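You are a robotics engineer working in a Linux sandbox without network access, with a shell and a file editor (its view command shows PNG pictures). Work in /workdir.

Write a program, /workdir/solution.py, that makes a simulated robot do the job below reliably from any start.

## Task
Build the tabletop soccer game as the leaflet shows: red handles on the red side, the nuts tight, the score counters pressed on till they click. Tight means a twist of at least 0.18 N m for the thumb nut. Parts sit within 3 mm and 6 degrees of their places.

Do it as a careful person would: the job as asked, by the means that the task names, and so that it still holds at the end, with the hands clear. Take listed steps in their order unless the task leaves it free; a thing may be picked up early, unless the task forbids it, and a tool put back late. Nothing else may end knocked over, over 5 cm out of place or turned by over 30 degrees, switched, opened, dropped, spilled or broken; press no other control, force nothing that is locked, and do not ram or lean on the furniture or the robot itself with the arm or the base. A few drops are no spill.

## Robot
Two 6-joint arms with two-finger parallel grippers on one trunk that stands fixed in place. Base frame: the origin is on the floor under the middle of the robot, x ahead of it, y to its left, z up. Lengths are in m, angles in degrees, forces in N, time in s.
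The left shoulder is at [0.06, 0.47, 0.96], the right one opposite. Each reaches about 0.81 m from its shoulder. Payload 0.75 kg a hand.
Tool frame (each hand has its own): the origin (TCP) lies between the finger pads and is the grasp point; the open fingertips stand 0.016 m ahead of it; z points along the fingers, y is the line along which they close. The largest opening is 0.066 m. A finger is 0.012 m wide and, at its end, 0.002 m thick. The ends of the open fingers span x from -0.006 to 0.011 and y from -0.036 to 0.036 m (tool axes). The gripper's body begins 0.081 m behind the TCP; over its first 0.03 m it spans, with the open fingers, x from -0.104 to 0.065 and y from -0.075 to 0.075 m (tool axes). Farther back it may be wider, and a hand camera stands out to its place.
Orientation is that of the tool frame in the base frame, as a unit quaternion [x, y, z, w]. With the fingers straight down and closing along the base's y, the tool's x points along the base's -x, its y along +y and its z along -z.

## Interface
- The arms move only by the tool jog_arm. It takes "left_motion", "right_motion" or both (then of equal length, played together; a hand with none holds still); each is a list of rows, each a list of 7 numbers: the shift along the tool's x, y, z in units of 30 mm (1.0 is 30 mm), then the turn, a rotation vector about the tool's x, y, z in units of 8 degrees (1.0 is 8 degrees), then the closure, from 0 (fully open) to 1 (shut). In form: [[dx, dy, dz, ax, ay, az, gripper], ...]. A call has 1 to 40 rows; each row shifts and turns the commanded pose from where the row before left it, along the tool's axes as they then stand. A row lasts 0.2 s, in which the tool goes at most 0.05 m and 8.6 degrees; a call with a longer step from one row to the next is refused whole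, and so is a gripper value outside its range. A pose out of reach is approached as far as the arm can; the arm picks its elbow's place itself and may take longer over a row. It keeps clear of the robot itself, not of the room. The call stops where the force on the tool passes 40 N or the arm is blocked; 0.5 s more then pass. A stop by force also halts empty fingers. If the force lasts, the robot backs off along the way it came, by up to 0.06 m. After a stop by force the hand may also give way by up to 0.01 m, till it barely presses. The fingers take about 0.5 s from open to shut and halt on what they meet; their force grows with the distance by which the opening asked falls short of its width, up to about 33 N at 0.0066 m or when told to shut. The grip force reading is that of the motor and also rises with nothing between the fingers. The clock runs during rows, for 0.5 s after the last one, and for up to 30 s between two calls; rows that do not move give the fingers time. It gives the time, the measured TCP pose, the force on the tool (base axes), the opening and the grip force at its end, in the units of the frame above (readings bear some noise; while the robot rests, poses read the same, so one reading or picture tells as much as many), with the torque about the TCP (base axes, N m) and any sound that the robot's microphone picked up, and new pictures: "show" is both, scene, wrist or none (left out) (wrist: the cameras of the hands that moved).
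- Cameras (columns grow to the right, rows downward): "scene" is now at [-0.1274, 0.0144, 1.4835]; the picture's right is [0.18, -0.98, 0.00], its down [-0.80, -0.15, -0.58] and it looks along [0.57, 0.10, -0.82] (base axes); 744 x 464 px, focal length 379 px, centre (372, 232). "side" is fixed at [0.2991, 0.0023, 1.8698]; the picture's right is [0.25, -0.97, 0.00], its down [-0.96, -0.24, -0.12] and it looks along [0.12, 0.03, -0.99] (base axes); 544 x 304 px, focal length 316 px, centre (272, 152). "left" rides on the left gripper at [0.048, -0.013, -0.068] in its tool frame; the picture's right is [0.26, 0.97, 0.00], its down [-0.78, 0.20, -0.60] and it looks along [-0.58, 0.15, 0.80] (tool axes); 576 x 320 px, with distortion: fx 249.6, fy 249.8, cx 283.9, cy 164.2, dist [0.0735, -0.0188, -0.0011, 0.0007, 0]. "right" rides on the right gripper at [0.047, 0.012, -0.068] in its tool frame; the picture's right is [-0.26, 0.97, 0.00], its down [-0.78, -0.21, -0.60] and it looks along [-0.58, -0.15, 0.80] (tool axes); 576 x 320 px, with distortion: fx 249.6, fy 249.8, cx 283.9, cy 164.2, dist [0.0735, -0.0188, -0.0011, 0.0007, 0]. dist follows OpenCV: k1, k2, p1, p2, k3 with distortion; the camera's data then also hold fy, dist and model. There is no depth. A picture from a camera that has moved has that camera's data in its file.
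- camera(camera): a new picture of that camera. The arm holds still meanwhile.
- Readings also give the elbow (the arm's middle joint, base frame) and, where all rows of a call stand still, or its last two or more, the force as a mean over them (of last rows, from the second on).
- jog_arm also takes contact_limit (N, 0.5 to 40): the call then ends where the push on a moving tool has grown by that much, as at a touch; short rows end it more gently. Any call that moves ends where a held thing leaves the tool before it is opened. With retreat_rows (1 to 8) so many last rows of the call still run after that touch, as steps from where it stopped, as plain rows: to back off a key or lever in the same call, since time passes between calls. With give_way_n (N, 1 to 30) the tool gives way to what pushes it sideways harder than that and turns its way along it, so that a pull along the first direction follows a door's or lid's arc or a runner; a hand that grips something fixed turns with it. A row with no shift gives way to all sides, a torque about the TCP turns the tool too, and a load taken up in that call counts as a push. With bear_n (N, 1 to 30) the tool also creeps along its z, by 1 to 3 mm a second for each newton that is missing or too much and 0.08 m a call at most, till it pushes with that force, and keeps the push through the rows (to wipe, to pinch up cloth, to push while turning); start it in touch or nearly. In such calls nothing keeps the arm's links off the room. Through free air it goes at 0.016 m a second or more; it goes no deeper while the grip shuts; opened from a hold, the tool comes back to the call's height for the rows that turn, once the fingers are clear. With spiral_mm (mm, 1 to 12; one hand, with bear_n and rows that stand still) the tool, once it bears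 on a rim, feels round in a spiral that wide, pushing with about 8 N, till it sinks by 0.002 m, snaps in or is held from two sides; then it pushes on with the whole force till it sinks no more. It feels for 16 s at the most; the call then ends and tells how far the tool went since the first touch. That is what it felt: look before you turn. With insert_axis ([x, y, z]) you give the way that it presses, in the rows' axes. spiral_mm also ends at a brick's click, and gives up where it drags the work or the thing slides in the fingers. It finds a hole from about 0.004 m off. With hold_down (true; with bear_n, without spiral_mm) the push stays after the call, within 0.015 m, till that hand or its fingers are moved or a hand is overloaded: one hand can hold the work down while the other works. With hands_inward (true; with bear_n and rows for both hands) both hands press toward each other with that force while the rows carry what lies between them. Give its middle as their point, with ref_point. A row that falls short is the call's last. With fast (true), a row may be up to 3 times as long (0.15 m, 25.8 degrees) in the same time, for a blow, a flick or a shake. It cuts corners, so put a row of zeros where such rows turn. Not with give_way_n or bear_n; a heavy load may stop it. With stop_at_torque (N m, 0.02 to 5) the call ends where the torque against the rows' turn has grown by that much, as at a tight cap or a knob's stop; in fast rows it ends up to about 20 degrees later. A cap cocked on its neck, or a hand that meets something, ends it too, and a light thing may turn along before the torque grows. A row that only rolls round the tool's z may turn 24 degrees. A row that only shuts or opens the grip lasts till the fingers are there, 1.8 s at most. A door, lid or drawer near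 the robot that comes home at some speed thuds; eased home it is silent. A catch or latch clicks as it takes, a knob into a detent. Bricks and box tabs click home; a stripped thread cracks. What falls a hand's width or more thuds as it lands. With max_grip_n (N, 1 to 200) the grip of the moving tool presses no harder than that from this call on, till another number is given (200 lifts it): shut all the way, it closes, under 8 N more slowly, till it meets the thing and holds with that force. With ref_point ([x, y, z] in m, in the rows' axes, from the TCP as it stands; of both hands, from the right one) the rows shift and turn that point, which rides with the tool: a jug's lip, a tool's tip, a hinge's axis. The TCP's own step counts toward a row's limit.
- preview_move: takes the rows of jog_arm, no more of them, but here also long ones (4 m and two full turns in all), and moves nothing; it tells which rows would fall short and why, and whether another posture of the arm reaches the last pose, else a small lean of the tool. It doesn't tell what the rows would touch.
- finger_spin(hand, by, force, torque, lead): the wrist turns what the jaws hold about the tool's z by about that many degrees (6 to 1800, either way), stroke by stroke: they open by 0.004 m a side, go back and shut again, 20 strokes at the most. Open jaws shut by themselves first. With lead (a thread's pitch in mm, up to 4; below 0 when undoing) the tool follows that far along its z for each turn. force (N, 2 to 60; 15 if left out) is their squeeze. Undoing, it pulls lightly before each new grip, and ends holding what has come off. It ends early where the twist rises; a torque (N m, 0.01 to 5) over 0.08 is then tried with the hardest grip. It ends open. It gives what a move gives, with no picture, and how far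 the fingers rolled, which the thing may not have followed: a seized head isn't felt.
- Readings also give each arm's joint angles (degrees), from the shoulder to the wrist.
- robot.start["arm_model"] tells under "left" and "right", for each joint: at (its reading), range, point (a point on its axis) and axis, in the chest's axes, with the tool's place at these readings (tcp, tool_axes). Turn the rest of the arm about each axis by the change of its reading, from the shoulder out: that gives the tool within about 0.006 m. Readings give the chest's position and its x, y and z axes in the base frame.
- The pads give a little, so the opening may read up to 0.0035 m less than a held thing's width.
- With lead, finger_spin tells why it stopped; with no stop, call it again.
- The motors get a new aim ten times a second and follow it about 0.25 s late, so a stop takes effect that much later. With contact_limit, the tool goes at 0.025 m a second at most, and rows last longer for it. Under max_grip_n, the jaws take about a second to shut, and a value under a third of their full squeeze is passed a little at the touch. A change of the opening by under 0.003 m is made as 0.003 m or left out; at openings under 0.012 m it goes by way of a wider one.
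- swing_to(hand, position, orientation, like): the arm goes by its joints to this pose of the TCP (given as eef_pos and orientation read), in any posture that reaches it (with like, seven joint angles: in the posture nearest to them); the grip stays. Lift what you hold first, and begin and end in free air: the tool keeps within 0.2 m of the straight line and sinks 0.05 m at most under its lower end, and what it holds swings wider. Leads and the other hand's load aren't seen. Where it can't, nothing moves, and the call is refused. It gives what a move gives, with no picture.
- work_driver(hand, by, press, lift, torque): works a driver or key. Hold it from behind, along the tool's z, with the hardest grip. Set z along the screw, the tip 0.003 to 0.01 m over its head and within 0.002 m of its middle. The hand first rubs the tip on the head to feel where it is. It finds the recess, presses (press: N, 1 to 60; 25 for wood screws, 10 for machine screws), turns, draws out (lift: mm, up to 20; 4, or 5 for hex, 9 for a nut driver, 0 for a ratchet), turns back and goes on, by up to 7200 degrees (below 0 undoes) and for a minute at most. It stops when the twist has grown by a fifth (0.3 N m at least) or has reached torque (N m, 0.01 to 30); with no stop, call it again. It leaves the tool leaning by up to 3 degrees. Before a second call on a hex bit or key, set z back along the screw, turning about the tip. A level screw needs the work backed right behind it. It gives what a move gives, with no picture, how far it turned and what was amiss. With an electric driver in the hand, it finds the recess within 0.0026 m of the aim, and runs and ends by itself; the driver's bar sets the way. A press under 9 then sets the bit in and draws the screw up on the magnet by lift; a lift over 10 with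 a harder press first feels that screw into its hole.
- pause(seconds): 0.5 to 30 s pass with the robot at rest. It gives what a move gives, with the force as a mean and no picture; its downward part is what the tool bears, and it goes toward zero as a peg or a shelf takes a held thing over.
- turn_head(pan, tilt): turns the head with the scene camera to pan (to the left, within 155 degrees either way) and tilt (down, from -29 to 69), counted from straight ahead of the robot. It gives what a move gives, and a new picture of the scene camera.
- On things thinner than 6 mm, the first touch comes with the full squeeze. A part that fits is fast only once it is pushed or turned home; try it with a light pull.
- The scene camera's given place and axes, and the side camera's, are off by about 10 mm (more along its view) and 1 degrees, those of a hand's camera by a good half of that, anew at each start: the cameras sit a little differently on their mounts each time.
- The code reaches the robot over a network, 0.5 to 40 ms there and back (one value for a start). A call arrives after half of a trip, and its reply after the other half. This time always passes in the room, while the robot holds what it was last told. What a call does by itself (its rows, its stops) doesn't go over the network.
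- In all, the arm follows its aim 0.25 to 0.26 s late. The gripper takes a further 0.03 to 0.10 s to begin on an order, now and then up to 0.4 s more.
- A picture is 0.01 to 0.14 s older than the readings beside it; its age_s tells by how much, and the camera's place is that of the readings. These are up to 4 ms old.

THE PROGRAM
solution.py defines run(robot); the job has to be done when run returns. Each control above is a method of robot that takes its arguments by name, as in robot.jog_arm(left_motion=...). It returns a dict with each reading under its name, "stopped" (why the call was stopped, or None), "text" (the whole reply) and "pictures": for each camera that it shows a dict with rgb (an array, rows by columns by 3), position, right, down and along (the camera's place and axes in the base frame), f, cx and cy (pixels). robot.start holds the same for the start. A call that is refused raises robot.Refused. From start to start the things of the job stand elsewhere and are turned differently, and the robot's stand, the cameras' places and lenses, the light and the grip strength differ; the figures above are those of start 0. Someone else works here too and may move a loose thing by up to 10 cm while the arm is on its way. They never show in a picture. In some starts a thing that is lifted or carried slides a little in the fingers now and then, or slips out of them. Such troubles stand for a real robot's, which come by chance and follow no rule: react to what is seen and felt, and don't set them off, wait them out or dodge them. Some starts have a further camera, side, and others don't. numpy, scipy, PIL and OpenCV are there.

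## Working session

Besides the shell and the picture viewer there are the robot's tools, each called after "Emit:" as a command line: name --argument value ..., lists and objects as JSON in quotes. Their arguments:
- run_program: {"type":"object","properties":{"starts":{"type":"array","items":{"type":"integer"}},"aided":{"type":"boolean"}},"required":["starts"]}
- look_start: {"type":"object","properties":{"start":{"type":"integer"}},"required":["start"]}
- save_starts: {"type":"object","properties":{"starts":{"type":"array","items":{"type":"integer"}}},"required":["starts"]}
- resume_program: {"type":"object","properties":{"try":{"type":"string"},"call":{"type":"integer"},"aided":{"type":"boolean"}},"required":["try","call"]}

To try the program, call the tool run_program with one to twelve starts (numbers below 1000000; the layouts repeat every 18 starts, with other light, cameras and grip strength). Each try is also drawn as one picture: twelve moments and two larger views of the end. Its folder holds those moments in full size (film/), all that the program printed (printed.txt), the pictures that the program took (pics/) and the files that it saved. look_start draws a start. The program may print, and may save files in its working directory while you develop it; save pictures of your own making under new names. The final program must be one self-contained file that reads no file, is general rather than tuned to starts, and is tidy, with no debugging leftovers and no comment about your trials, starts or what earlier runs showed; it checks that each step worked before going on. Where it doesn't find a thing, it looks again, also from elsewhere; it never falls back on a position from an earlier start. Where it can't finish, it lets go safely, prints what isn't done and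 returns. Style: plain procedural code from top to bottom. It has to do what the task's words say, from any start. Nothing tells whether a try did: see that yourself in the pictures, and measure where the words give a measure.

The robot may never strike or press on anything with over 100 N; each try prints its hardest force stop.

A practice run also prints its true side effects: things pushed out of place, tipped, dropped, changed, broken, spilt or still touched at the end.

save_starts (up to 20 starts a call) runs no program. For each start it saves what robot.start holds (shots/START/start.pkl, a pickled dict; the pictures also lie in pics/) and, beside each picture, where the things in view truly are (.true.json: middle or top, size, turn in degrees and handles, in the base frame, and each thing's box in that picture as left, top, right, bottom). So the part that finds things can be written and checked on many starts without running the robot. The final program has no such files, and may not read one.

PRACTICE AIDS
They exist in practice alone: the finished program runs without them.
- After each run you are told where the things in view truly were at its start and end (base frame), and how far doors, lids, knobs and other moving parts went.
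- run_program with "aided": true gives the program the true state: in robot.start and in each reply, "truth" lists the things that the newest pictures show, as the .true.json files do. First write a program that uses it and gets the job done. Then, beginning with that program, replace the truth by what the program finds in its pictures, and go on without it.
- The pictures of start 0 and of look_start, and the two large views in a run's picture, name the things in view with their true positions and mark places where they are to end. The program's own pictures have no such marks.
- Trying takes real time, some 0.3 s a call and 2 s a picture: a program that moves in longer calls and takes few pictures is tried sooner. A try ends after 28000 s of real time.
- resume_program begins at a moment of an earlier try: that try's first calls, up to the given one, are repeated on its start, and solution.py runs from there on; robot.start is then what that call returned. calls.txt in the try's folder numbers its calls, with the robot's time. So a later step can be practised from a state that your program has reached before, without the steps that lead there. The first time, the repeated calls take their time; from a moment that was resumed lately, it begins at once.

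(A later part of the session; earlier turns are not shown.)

Emit:
run_program --starts '[0,14]'

```text
start 0: the program ran to its end; ended at 125 s after 39 calls; force stops 0; side effects: none; picture: runs/012_start0/film.png
truly, at the start (base frame, m): soccer game box middle [0.532, 0.03, 0.784], turned 1.0 degrees; red keeper rod middle [0.502, 0.374, 0.787], turned -88.0 degrees; blue striker rod middle [0.499, 0.48, 0.787], turned -88.0 degrees; red striker rod middle [0.503, 0.318, 0.787], turned -88.0 degrees; blue keeper rod middle [0.501, 0.425, 0.787], turned -88.0 degrees; red goal middle [0.631, -0.212, 0.783], turned 84.0 degrees; top rail middle [0.532, -0.301, 0.762], turned 1.0 degrees; blue goal middle [0.525, -0.227, 0.783], turned -89.0 degrees; top rail middle [0.533, -0.355, 0.762], turned 1.0 degrees; red score counter middle [0.359, -0.136, 0.753], turned -179.0 degrees; thumb nut middle [0.704, -0.211, 0.751], turned -79.0 degrees; thumb nut middle [0.605, -0.149, 0.755], turned -89.0 degrees; blue score counter middle [0.411, -0.125, 0.756], turned 127.0 degrees; thumb nut middle [0.545, -0.15, 0.755], turned -89.0 degrees; thumb nut middle [0.478, -0.13, 0.755], turned 53.0 degrees; soccer parts board middle [0.532, -0.253, 0.748], turned -89.0 degrees
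truly, at the end (base frame, m): soccer game box middle [0.532, 0.03, 0.784], turned 1.0 degrees; red keeper rod middle [0.502, 0.374, 0.787], turned -88.0 degrees; blue striker rod middle [0.499, 0.48, 0.787], turned -88.0 degrees; red striker rod middle [0.503, 0.318, 0.787], turned -88.0 degrees; blue keeper rod middle [0.501, 0.425, 0.787], turned -88.0 degrees; red goal middle [0.631, -0.212, 0.783], turned 84.0 degrees; top rail middle [0.532, -0.301, 0.762], turned 1.0 degrees; blue goal middle [0.525, -0.227, 0.783], turned -89.0 degrees; top rail middle [0.533, -0.355, 0.762], turned 1.0 degrees; red score counter middle [0.359, -0.136, 0.753], turned -179.0 degrees; thumb nut middle [0.704, -0.211, 0.751], turned -79.0 degrees; thumb nut middle [0.605, -0.149, 0.755], turned -89.0 degrees; blue score counter middle [0.411, -0.125, 0.756], turned 127.0 degrees; thumb nut middle [0.545, -0.15, 0.755], turned -89.0 degrees; thumb nut middle [0.478, -0.13, 0.755], turned 53.0 degrees; rod rack middle [0.505, 0.399, 0.772], turned -88.0 degrees
(508.9 45.8 734.1 yaw 1.2 tilt 1.0) 0.7073396
True [1.27 0.56 0.65 0.12 0.41 0.28 0.44 0.2  0.64 1.03 0.51 0.58 0.44 0.48] (535.7 27.6 740.0 yaw 0.3 tilt 0.0)
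[-1.47  0.6  -0.56  3.58 -1.    2.88] [ 1.9   2.83 -5.06 -0.46  0.08 -0.16] [1.13 1.01 0.87]
[ 0.57  0.16 -0.14 -1.91 -0.87 -1.22] [-2.28  2.98  9.13 -0.14  0.09  0.09] [1.13 1.01 0.86]
box [535.69  27.61 784.25]; board [ 536.26 -255.84  742.89]; rack [513.91 399.22 770.78]; red goal [ 637.42 -215.13  776.61]; blue goal [ 530.   -232.    778.18]; red striker rod [514.77 320.92 778.87]; blue striker rod [507.85 483.06 782.61]; red keeper rod [512.77 376.82 779.05]; blue keeper rod [509.   425.84 784.67]; rail 1 [ 543.82 -364.24  750.84]; rail 2 [ 543.43 -309.95  748.73]; red counter [ 362.86 -137.84  748.49]; blue counter [ 418.16 -126.24  750.36]; nut 1 [ 483.48 -132.6   750.07]; nut 2 [ 551.44 -153.74  748.15]; nut 3 [ 611.17 -152.3   749.42]; nut 4 [392.84 -66.81 750.62]; == checkpoint cal call 39 clock 125.3 cpu 33

start 14: the program ran to its end; ended at 136 s after 39 calls; force stops 0; side effects: none; picture: runs/012_start14/film.png
truly, at the start (base frame, m): soccer game box middle [0.445, 0.08, 0.784], turned -90.0 degrees; red keeper rod middle [0.413, 0.375, 0.787], turned -99.0 degrees; blue striker rod middle [0.43, 0.48, 0.787], turned -99.0 degrees; red striker rod middle [0.404, 0.32, 0.787], turned -99.0 degrees; blue keeper rod middle [0.421, 0.426, 0.787], turned -99.0 degrees; red goal middle [0.533, -0.221, 0.783], turned -18.0 degrees; top rail middle [0.435, -0.298, 0.762], turned 0.0 degrees; blue goal middle [0.429, -0.226, 0.783], turned 99.0 degrees; top rail middle [0.435, -0.352, 0.762], turned 0.0 degrees; red score counter middle [0.351, -0.126, 0.756], turned 101.0 degrees; thumb nut middle [0.57, -0.147, 0.755], turned -90.0 degrees; thumb nut middle [0.51, -0.147, 0.755], turned -90.0 degrees; blue score counter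 middle [0.291, -0.231, 0.756], turned -7.0 degrees; thumb nut middle [0.61, -0.303, 0.749], turned -121.0 degrees; thumb nut middle [0.335, -0.195, 0.755], turned -98.0 degrees; soccer parts board middle [0.435, -0.25, 0.748], turned -90.0 degrees
truly, at the end (base frame, m): soccer game box middle [0.445, 0.08, 0.784], turned -90.0 degrees; red keeper rod middle [0.413, 0.375, 0.787], turned -99.0 degrees; blue striker rod middle [0.43, 0.48, 0.787], turned -99.0 degrees; red striker rod middle [0.404, 0.32, 0.787], turned -99.0 degrees; blue keeper rod middle [0.421, 0.426, 0.787], turned -99.0 degrees; red goal middle [0.533, -0.221, 0.783], turned -18.0 degrees; top rail middle [0.435, -0.298, 0.762], turned 0.0 degrees; blue goal middle [0.429, -0.226, 0.783], turned 99.0 degrees; top rail middle [0.435, -0.352, 0.762], turned 0.0 degrees; red score counter middle [0.351, -0.126, 0.756], turned 101.0 degrees; thumb nut middle [0.57, -0.147, 0.755], turned -90.0 degrees; thumb nut middle [0.51, -0.147, 0.755], turned -90.0 degrees; blue score counter middle [0.291, -0.231, 0.756], turned -7.0 degrees; thumb nut middle [0.61, -0.303, 0.749], turned -121.0 degrees; thumb nut middle [0.335, -0.195, 0.755], turned -98.0 degrees; rod rack middle [0.42, 0.4, 0.772], turned -99.0 degrees
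(461.0 81.3 743.5 yaw -89.7 tilt 1.9) 0.6601852
True [0.66 0.39 0.5  0.74 0.34 0.73 0.34 0.69 0.62 0.33 0.42 0.63 0.35 0.89] (446.9 82.3 740.0 yaw -89.6 tilt 0.0)
[ 1.16  0.16  0.08 -1.91  0.51  1.79] [ 10.84  -8.62 -14.15  -0.13   0.42  -0.39] [1.11 1.01 0.88]
[ 1.07  0.4  -0.24 -2.08 -1.63  1.47] [ 3.61  3.53 -2.63 -0.02 -0.05 -0.08] [1.08 1.03 0.89]
box [446.88  82.29 784.25]; board [ 432.41 -245.63  754.2 ]; rack [423.47 400.4  768.63]; red goal [ 533.41 -218.32  786.14]; blue goal [ 428.31 -223.23  790.16]; red striker rod [401.28 323.21 786.5 ]; blue striker rod [435.74 490.16 775.25]; red keeper rod [412.96 379.33 783.83]; blue keeper rod [419.74 429.37 786.83]; rail 1 [ 437.67 -354.16  759.77]; rail 2 [ 439.14 -299.33  759.1 ]; red counter [ 347.22 -122.28  767.03]; blue counter [ 289.37 -228.45  766.31]; nut 1 [ 331.12 -193.04  764.02]; nut 2 [ 566.85 -142.51  759.48]; nut 3 [ 613.6  -302.12  745.17]; nut 4 [ 503.08 -143.05  764.03]; == checkpoint cal call 39 clock 135.9 cpu 32
```

```bash
cd /workdir && ls && wc -l src/*.py && cat src/a_geometry.py src/b_arms.py
```

```text
cal14.pkl
dev.py
geo.py
main.py
mk.sh
old
pics
probe2.py
runs
shapefit.py
shots
solution.py
src
start0
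t.py
t_survey.py
truth.py
util.py
v
zoom.py
  139 src/a_geometry.py
  226 src/b_arms.py
  254 src/c_vision.py
  187 src/d_parts.py
  122 src/e_seeing.py
  192 src/f_moving.py
 1120 total
import cv2
import numpy as np
from scipy.optimize import least_squares
from scipy.spatial import ConvexHull
from scipy.spatial.transform import Rotation

MM = 0.001
DEG = np.pi / 180
UP = np.array([0.0, 0.0, 1.0])


# ---------------------------------------------------------------- poses (4 x 4 matrices, also in stacks)

def pose(p=(0, 0, 0), R=np.eye(3)):
    p, R = np.asarray(p, float), np.asarray(R, float)
    T = np.zeros(np.broadcast_shapes(p.shape[:-1], R.shape[:-2]) + (4, 4))
    T[..., :3, :3], T[..., :3, 3], T[..., 3, 3] = R, p, 1
    return T


def rotation(vector):
    vector = np.asarray(vector, float)
    return Rotation.from_rotvec(vector.reshape(-1, 3)).as_matrix().reshape(vector.shape[:-1] + (3, 3))


def turn(axis, degrees):
    """A pose that turns about 'x', 'y', 'z' or a unit vector."""
    axis = np.eye(3)["xyz".index(axis)] if isinstance(axis, str) else np.asarray(axis)
    return pose(R=rotation(np.asarray(degrees)[..., None] * DEG * axis))


def shift(x=0.0, y=0.0, z=0.0):
    return pose(np.stack(np.broadcast_arrays(x, y, z), -1))


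def inverse(T):
    R = np.swapaxes(T[..., :3, :3], -1, -2)
    return pose(-(R @ T[..., :3, 3:])[..., 0], R)


def apply(T, points):
    """Points (n x 3) under a pose, or under each pose of a stack."""
    points = np.asarray(points, float)
    if points.ndim == 1:
        return T[..., :3, :3] @ points + T[..., :3, 3]
    return points @ np.swapaxes(T[..., :3, :3], -1, -2) + T[..., None, :3, 3]


def turn_of(T):
    """The rotation vector of a pose, in degrees."""
    return Rotation.from_matrix(T[:3, :3]).as_rotvec() / DEG


def nudged(T, x):
    """T shifted by x[:3] (mm) and turned about its own origin by x[3:] (degrees), both in the outer axes."""
    x = np.asarray(x, float)
    return pose(T[..., :3, 3] + x[..., :3] * MM, rotation(x[..., 3:] * DEG) @ T[..., :3, :3])


def nudge_between(A, B):
    """The x for which nudged(A, x) is B."""
    return np.r_[(B[:3, 3] - A[:3, 3]) / MM, turn_of(B @ inverse(A))]


def yaw_of(T):
    return np.arctan2(T[..., 1, 0], T[..., 0, 0]) / DEG


def wrapped(degrees):
    return (degrees + 180) % 360 - 180


def length(v):
    return np.linalg.norm(v, axis=-1)


def ramp(x, zero_at, one_at):
    return np.clip((x - zero_at) / (one_at - zero_at), 0, 1)


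# ---------------------------------------------------------------- solids made of coloured convex pieces (mm)

def block(x0, x1, y0, y1, z0, z1):
    return np.array([[x, y, z] for x in (x0, x1) for y in (y0, y1) for z in (z0, z1)], float)


def prism(outline, axis, start, end):
    return np.array([np.insert(np.array(p, float), axis, t) for p in outline for t in (start, end)])


def lathe(profile, axis=2, at=(0, 0, 0), sides=16):
    """A turned piece; the profile lists (place along the axis, radius)."""
    angles = np.arange(sides) * 2 * np.pi / sides
    return np.array([np.insert([r * np.cos(a), r * np.sin(a)], axis, h) for h, r in profile for a in angles]) + at


def solid(pieces, step=2.0):
    """Face planes, corners and points along the edges of a list of (colour, corners)."""
    planes, first, corners, marks = [], [], [], []
    for _, points in pieces:
        points = np.asarray(points, float) * MM
        hull = ConvexHull(points)
        faces, face = np.unique(np.round(hull.equations, 6) + 0.0, axis=0, return_inverse=True)
        face = face.ravel()
        first.append(len(planes))
        planes += list(faces)
        corners.append(points[hull.vertices])
        for s, neighbours in enumerate(hull.neighbors):
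            for j, t in enumerate(neighbours):
                n1, n2 = faces[face[s], :3], faces[face[t], :3]
                a, b = points[np.delete(hull.simplices[s], j)]
                span = length(b - a)
                if t > s and n1 @ n2 < 0.9999 and span > 0.5 * MM:
                    count = max(1, round(span / MM / step))
                    along = (np.arange(count)[:, None] + 0.5) / count
                    marks.append(np.c_[a + (b - a) * along, np.tile(np.r_[(b - a) / span, n1, n2], (count, 1))])
    marks = np.vstack(marks)
    return dict(planes=np.array(planes, np.float32), first=np.array(first), corners=corners,
                colours=np.array([COLOURS.index(c) for c, _ in pieces] + [-1]),
                p=marks[:, :3], tangent=marks[:, 3:6], n1=marks[:, 6:9], n2=marks[:, 9:])


def cast(model, C, rays):
    """Depth, colour and face normal met by camera rays; C is the solid's pose in the camera."""
    planes = model["planes"]
    slope = planes[:, :3] @ (rays @ C[:3, :3]).T.astype(np.float32)
    slope[np.abs(slope) < 1e-9] = 1e-9
    t = -(planes[:, :3] @ inverse(C)[:3, 3] + planes[:, 3]).astype(np.float32)[:, None] / slope
    entries = np.where(slope < 0, t, -np.inf)
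    near = np.maximum.reduceat(entries, model["first"])
    far = np.minimum.reduceat(np.where(slope > 0, t, np.inf), model["first"])
    near = np.where((near <= far) & (near > 0), near, np.inf)
    piece, depth = near.argmin(0), near.min(0)
    owner = np.searchsorted(model["first"], np.arange(len(planes)), "right") - 1
    face = np.where(owner[:, None] == piece, entries, -np.inf).argmax(0)
    return depth, model["colours"][np.where(np.isfinite(depth), piece, -1)], planes[face, :3]


COLOURS = ["red", "blue", "yellow", "green", "brown", "tan", "cream", "black", "other"]


# ---------------------------------------------------------------- the arms

TABLE = 0.74
HANDS = ("left", "right")
SIDE = {"left": 1, "right": -1}
OPEN = 0.066
UPPER_ARM, FOREARM, WRIST_TO_TCP = np.hypot(0.06, 0.3), 0.3, 0.2
ELBOW_BEND = np.arctan2(0.06, 0.3) / DEG

STATE = {}  # the robot, its last reply and what is known about the table
ARMS = {}   # for each hand: the commanded pose, the grip, what it holds, and its calibration


def shoulder(hand):
    return np.array([0.06, 0.47 * SIDE[hand], 0.96])


def arm_pose(hand, q):
    """The tool's pose at the six moving joints' angles."""
    q = np.asarray(q, float)
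    T = pose(shoulder(hand)) @ turn("z", q[..., 0]) @ turn("y", q[..., 1]) @ shift(0.06, 0, 0.3) @ turn("y", q[..., 2])
    return T @ shift(z=FOREARM) @ turn("z", q[..., 3]) @ turn("y", q[..., 4]) @ turn("z", q[..., 5]) @ shift(z=WRIST_TO_TCP)


def arm_joints(hand, T):
    """The joint angles for a pose of the tool; beyond reach, those of the stretched arm."""
    wrist = T[..., :3, 3] - WRIST_TO_TCP * T[..., :3, 2] - shoulder(hand)
    d = np.clip(length(wrist), 0.1, UPPER_ARM + FOREARM - 1e-6)
    swing = np.arctan2(wrist[..., 1], wrist[..., 0]) / DEG
    slope = np.arccos(wrist[..., 2] / length(wrist))
    upper = (slope - np.arccos((UPPER_ARM ** 2 + d * d - FOREARM ** 2) / (2 * UPPER_ARM * d))) / DEG - ELBOW_BEND
    fore = (slope + np.arccos((FOREARM ** 2 + d * d - UPPER_ARM ** 2) / (2 * FOREARM * d))) / DEG
    M = inverse(turn("z", swing) @ turn("y", fore)) @ T
    return np.stack([swing, upper, fore - upper, np.arctan2(M[..., 1, 2], M[..., 0, 2]) / DEG,
                     np.arccos(M[..., 2, 2].clip(-1, 1)) / DEG, np.arctan2(M[..., 2, 1], -M[..., 2, 0]) / DEG], -1)


def strain(hand, T):
    """0 for a comfortable posture, more near the arm's limits, infinite beyond them."""
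    q = arm_joints(hand, T)
    margins = np.stack([(64 - q[..., 1]) / 15, (q[..., 2] - 24) / 30, (165 - q[..., 2]) / 15, (115 - np.abs(q[..., 3])) / 40,
                        (q[..., 4] - 14) / 16, (120 - q[..., 4]) / 12, (166 - np.abs(q[..., 5])) / 25], -1)
    return np.where(margins.min(-1) > 0, np.square(1 - margins.clip(0, 1)).sum(-1), np.inf)


def call(control, **arguments):
    STATE["reply"] = getattr(STATE["robot"], control)(**arguments)
    return STATE["reply"]


def read_pose(hand):
    reply = STATE["reply"]
    return pose(reply[hand + "_eef_pos"], Rotation.from_quat(reply[hand + "_orientation"]).as_matrix())


def read_joints(hand):
    return arm_joints(hand, read_pose(hand))


def opening(hand):
    return STATE["reply"][hand + "_opening"]


def tool_pose(hand):
    """Where the tool truly is: the readings with the joints' calibrated offsets."""
    return arm_pose(hand, read_joints(hand) + ARMS[hand]["offsets"])


def joints_for(hand, T):
    """The readings at which the tool truly is at T."""
    return arm_joints(hand, T) - ARMS[hand]["offsets"]


def lags(hand, q):
    """Reading minus command of each joint (friction and weight) while its angle grows, and while it shrinks."""
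    out = length(apply(arm_pose(hand, q), [0, 0, -0.1])[:2] - shoulder(hand)[:2])
    usual = [[-0.16, 0.2, -0.2, -0.3, -0.15, -0.2], [0.24, 0.2 + 4.4 * out, 0.95, 0.22, 0.4, 0.25]]
    return usual + ARMS[hand]["trim"]


def commands_for(hand, path, rest):
    """Commands that lead each joint through its friction along the path; at rest they lie amid the dead band."""
    arm, commands = ARMS[hand], []
    for q in path:
        moving = np.abs(q - arm["planned"]) > 0.04
        arm["way"] = np.where(moving, np.sign(q - arm["planned"]), arm["way"])
        arm["planned"] = np.where(moving, q, arm["planned"])
        growing, shrinking = lags(hand, q)
        middle = arm["planned"] - (growing + shrinking) / 2
        commands.append(middle + arm["way"] * (shrinking - growing) / 2)
    if rest:
        commands += [commands[-1]] * 3 + [middle]
    return arm_pose(hand, commands)


def rows_between(A, B, count, closure):
    D = inverse(A) @ B
    steps = [np.eye(4)] + [pose(D[:3, 3] * k / count, rotation(turn_of(D) * DEG * k / count)) for k in range(1, count + 1)]
    steps = [inverse(a) @ b for a, b in zip(steps, steps[1:])]
    return [[*(S[:3, 3] / 0.03), *(turn_of(S) / 8), closure] for S in steps]


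def lose_aim(hand):
    """After a control has moved the hand by itself, the command is only known to lie near the reading."""
    q = read_joints(hand)
    ARMS[hand].update(aim=arm_pose(hand, q - lags(hand, q).mean(0)), planned=q, way=np.zeros(6), lost=True)


def command(aims, **options):
    """Plays commanded poses, equally many for each hand given."""
    rows = {hand: [] for hand in aims}
    for step in zip(*aims.values()):
        moves = [inverse(ARMS[hand]["aim"]) @ T for hand, T in zip(aims, step)]
        count = int(max(max(length(D[:3, 3]) / 0.045, length(turn_of(D)) / 8) for D in moves)) + 1
        for hand, T in zip(aims, step):
            rows[hand] += rows_between(ARMS[hand]["aim"], T, count, ARMS[hand]["closure"])
            ARMS[hand]["aim"] = T
    for first in range(0, len(rows[hand]), 40):
        reply = call("jog_arm", **{hand + "_motion": rows[hand][first:first + 40] for hand in aims}, **options)
        if reply["stopped"] or "short" in reply["text"]:
            for hand in aims:
                lose_aim(hand)
            raise RuntimeError("the arm was stopped: %s" % (reply["stopped"] or "a row fell short"))


def follow(paths, rest=True, free=True):
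    """Leads the hands along paths of joint readings. Free moves teach how far the joints lag."""
    before = {hand: read_joints(hand) for hand in paths}
    for hand in paths:
        if free:
            ARMS[hand]["planned"] = before[hand]
    command({hand: commands_for(hand, path, rest) for hand, path in paths.items()})
    for hand, path in paths.items():
        arm = ARMS[hand]
        if free:
            miss = (read_joints(hand) - arm["planned"]).clip(-0.7, 0.7) * (np.abs(arm["planned"] - before[hand]) > 0.04)
            arm["trim"] = (arm["trim"] + miss * np.where(arm["way"] == [[1], [-1]], 0.7, 0.2)).clip(-2.5, 2.5)
        if rest:
            arm["way"] = np.zeros(6)


def eased(count):
    """Shares of a way that begin and end slowly."""
    u = np.arange(1, count + 1) / count
    return (u + u * u * (3 - 2 * u)) / 2


def line(A, B, step=12 * MM):
    """Poses along the straight way from A to B."""
    x = nudge_between(A, B)
    return nudged(A, eased(int(max(length(x[:3]) * MM / step, length(x[3:]) / 4)) + 1)[:, None] * x)


def glide(hand, T, step=12 * MM, free=True):
    follow({hand: joints_for(hand, line(tool_pose(hand), T, step))}, free=free)


def settle(hand, T, within=0.7):
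    """Brings the tool to T in free air, to within so many mm if it can."""
    for _ in range(4):
        glide(hand, T)
        miss = nudge_between(tool_pose(hand), T)
        if length(miss[:3]) < within and length(miss[3:]) < 0.4 * within:
            break


def feel(hand, T, give=2.0, step=2.0):
    """Goes straight to T in short steps until the tool stays `give` mm behind (about 3 N each). Gives the mm left."""
    start = tool_pose(hand)
    x = nudge_between(start, T)
    way = length(x[:3])
    ARMS[hand]["planned"] = read_joints(hand)
    count = int(way / step) + 1
    for k in range(1, count + 1):
        follow({hand: [joints_for(hand, nudged(start, x * k / count))]}, rest=False, free=False)
        left = nudge_between(tool_pose(hand), T)[:3] @ x[:3] / way
        if left - way * (1 - k / count) > give:
            break
    return left


def relax(hand):
    """Takes the push off the tool where it stands."""
    ARMS[hand].update(planned=read_joints(hand), way=np.zeros(6))
    follow({hand: [read_joints(hand)]}, rest=False, free=False)


def set_opening(hand, width, force=200):
    ARMS[hand]["closure"] = float(np.clip(1 - width / OPEN, 0, 1))
    command({hand: [ARMS[hand]["aim"]] * 4}, max_grip_n=force)


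def regain_aim(hand):
    """In free air: tells the arm to be where it is, so that its command is known again."""
    if ARMS[hand]["lost"]:
        q = read_joints(hand)
        T = arm_pose(hand, q - lags(hand, q).mean(0))
        call("swing_to", hand=hand, position=list(T[:3, 3]), orientation=list(Rotation.from_matrix(T[:3, :3]).as_quat()),
             like=list(STATE["reply"][hand + "_joint angles"]))
        ARMS[hand].update(aim=T, planned=q, lost=False)


def sweep(hand, A, B, fineness=1):
    """Joint angles along the way by the joints from tool pose A to B."""
    a, b = arm_joints(hand, A), arm_joints(hand, B)
    way = length(np.diff(arm_pose(hand, np.linspace(a, b, 9))[:, :3, 3], axis=0)).sum()
    return a + eased(int(fineness * max(way / 0.03, np.abs(b - a).max() / 6)) + 1)[:, None] * (b - a)


def pointing(heading, tilt, roll=0.0):
    """The tool's turn with the fingers leaning by `tilt` toward `heading`, then rolled about their own axis."""
    return turn("z", heading) @ turn("y", 180 - np.asarray(tilt)) @ turn("z", roll)


def wake(robot):
    STATE.clear()
    STATE.update(robot=robot, reply=robot.start)
    for hand in HANDS:
        lens = view_of(robot.start["pictures"][hand])
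        mount = inverse(read_pose(hand)) @ lens["T"]
        ARMS[hand] = {"offsets": np.zeros(6), "trim": np.zeros((2, 6)), "given mount": mount, "mount": mount,
                      "lens": dict(K=lens["K"], hidden=lens["hidden"]), "closure": 0.0, "holds": None}
        lose_aim(hand)
        regain_aim(hand)
```

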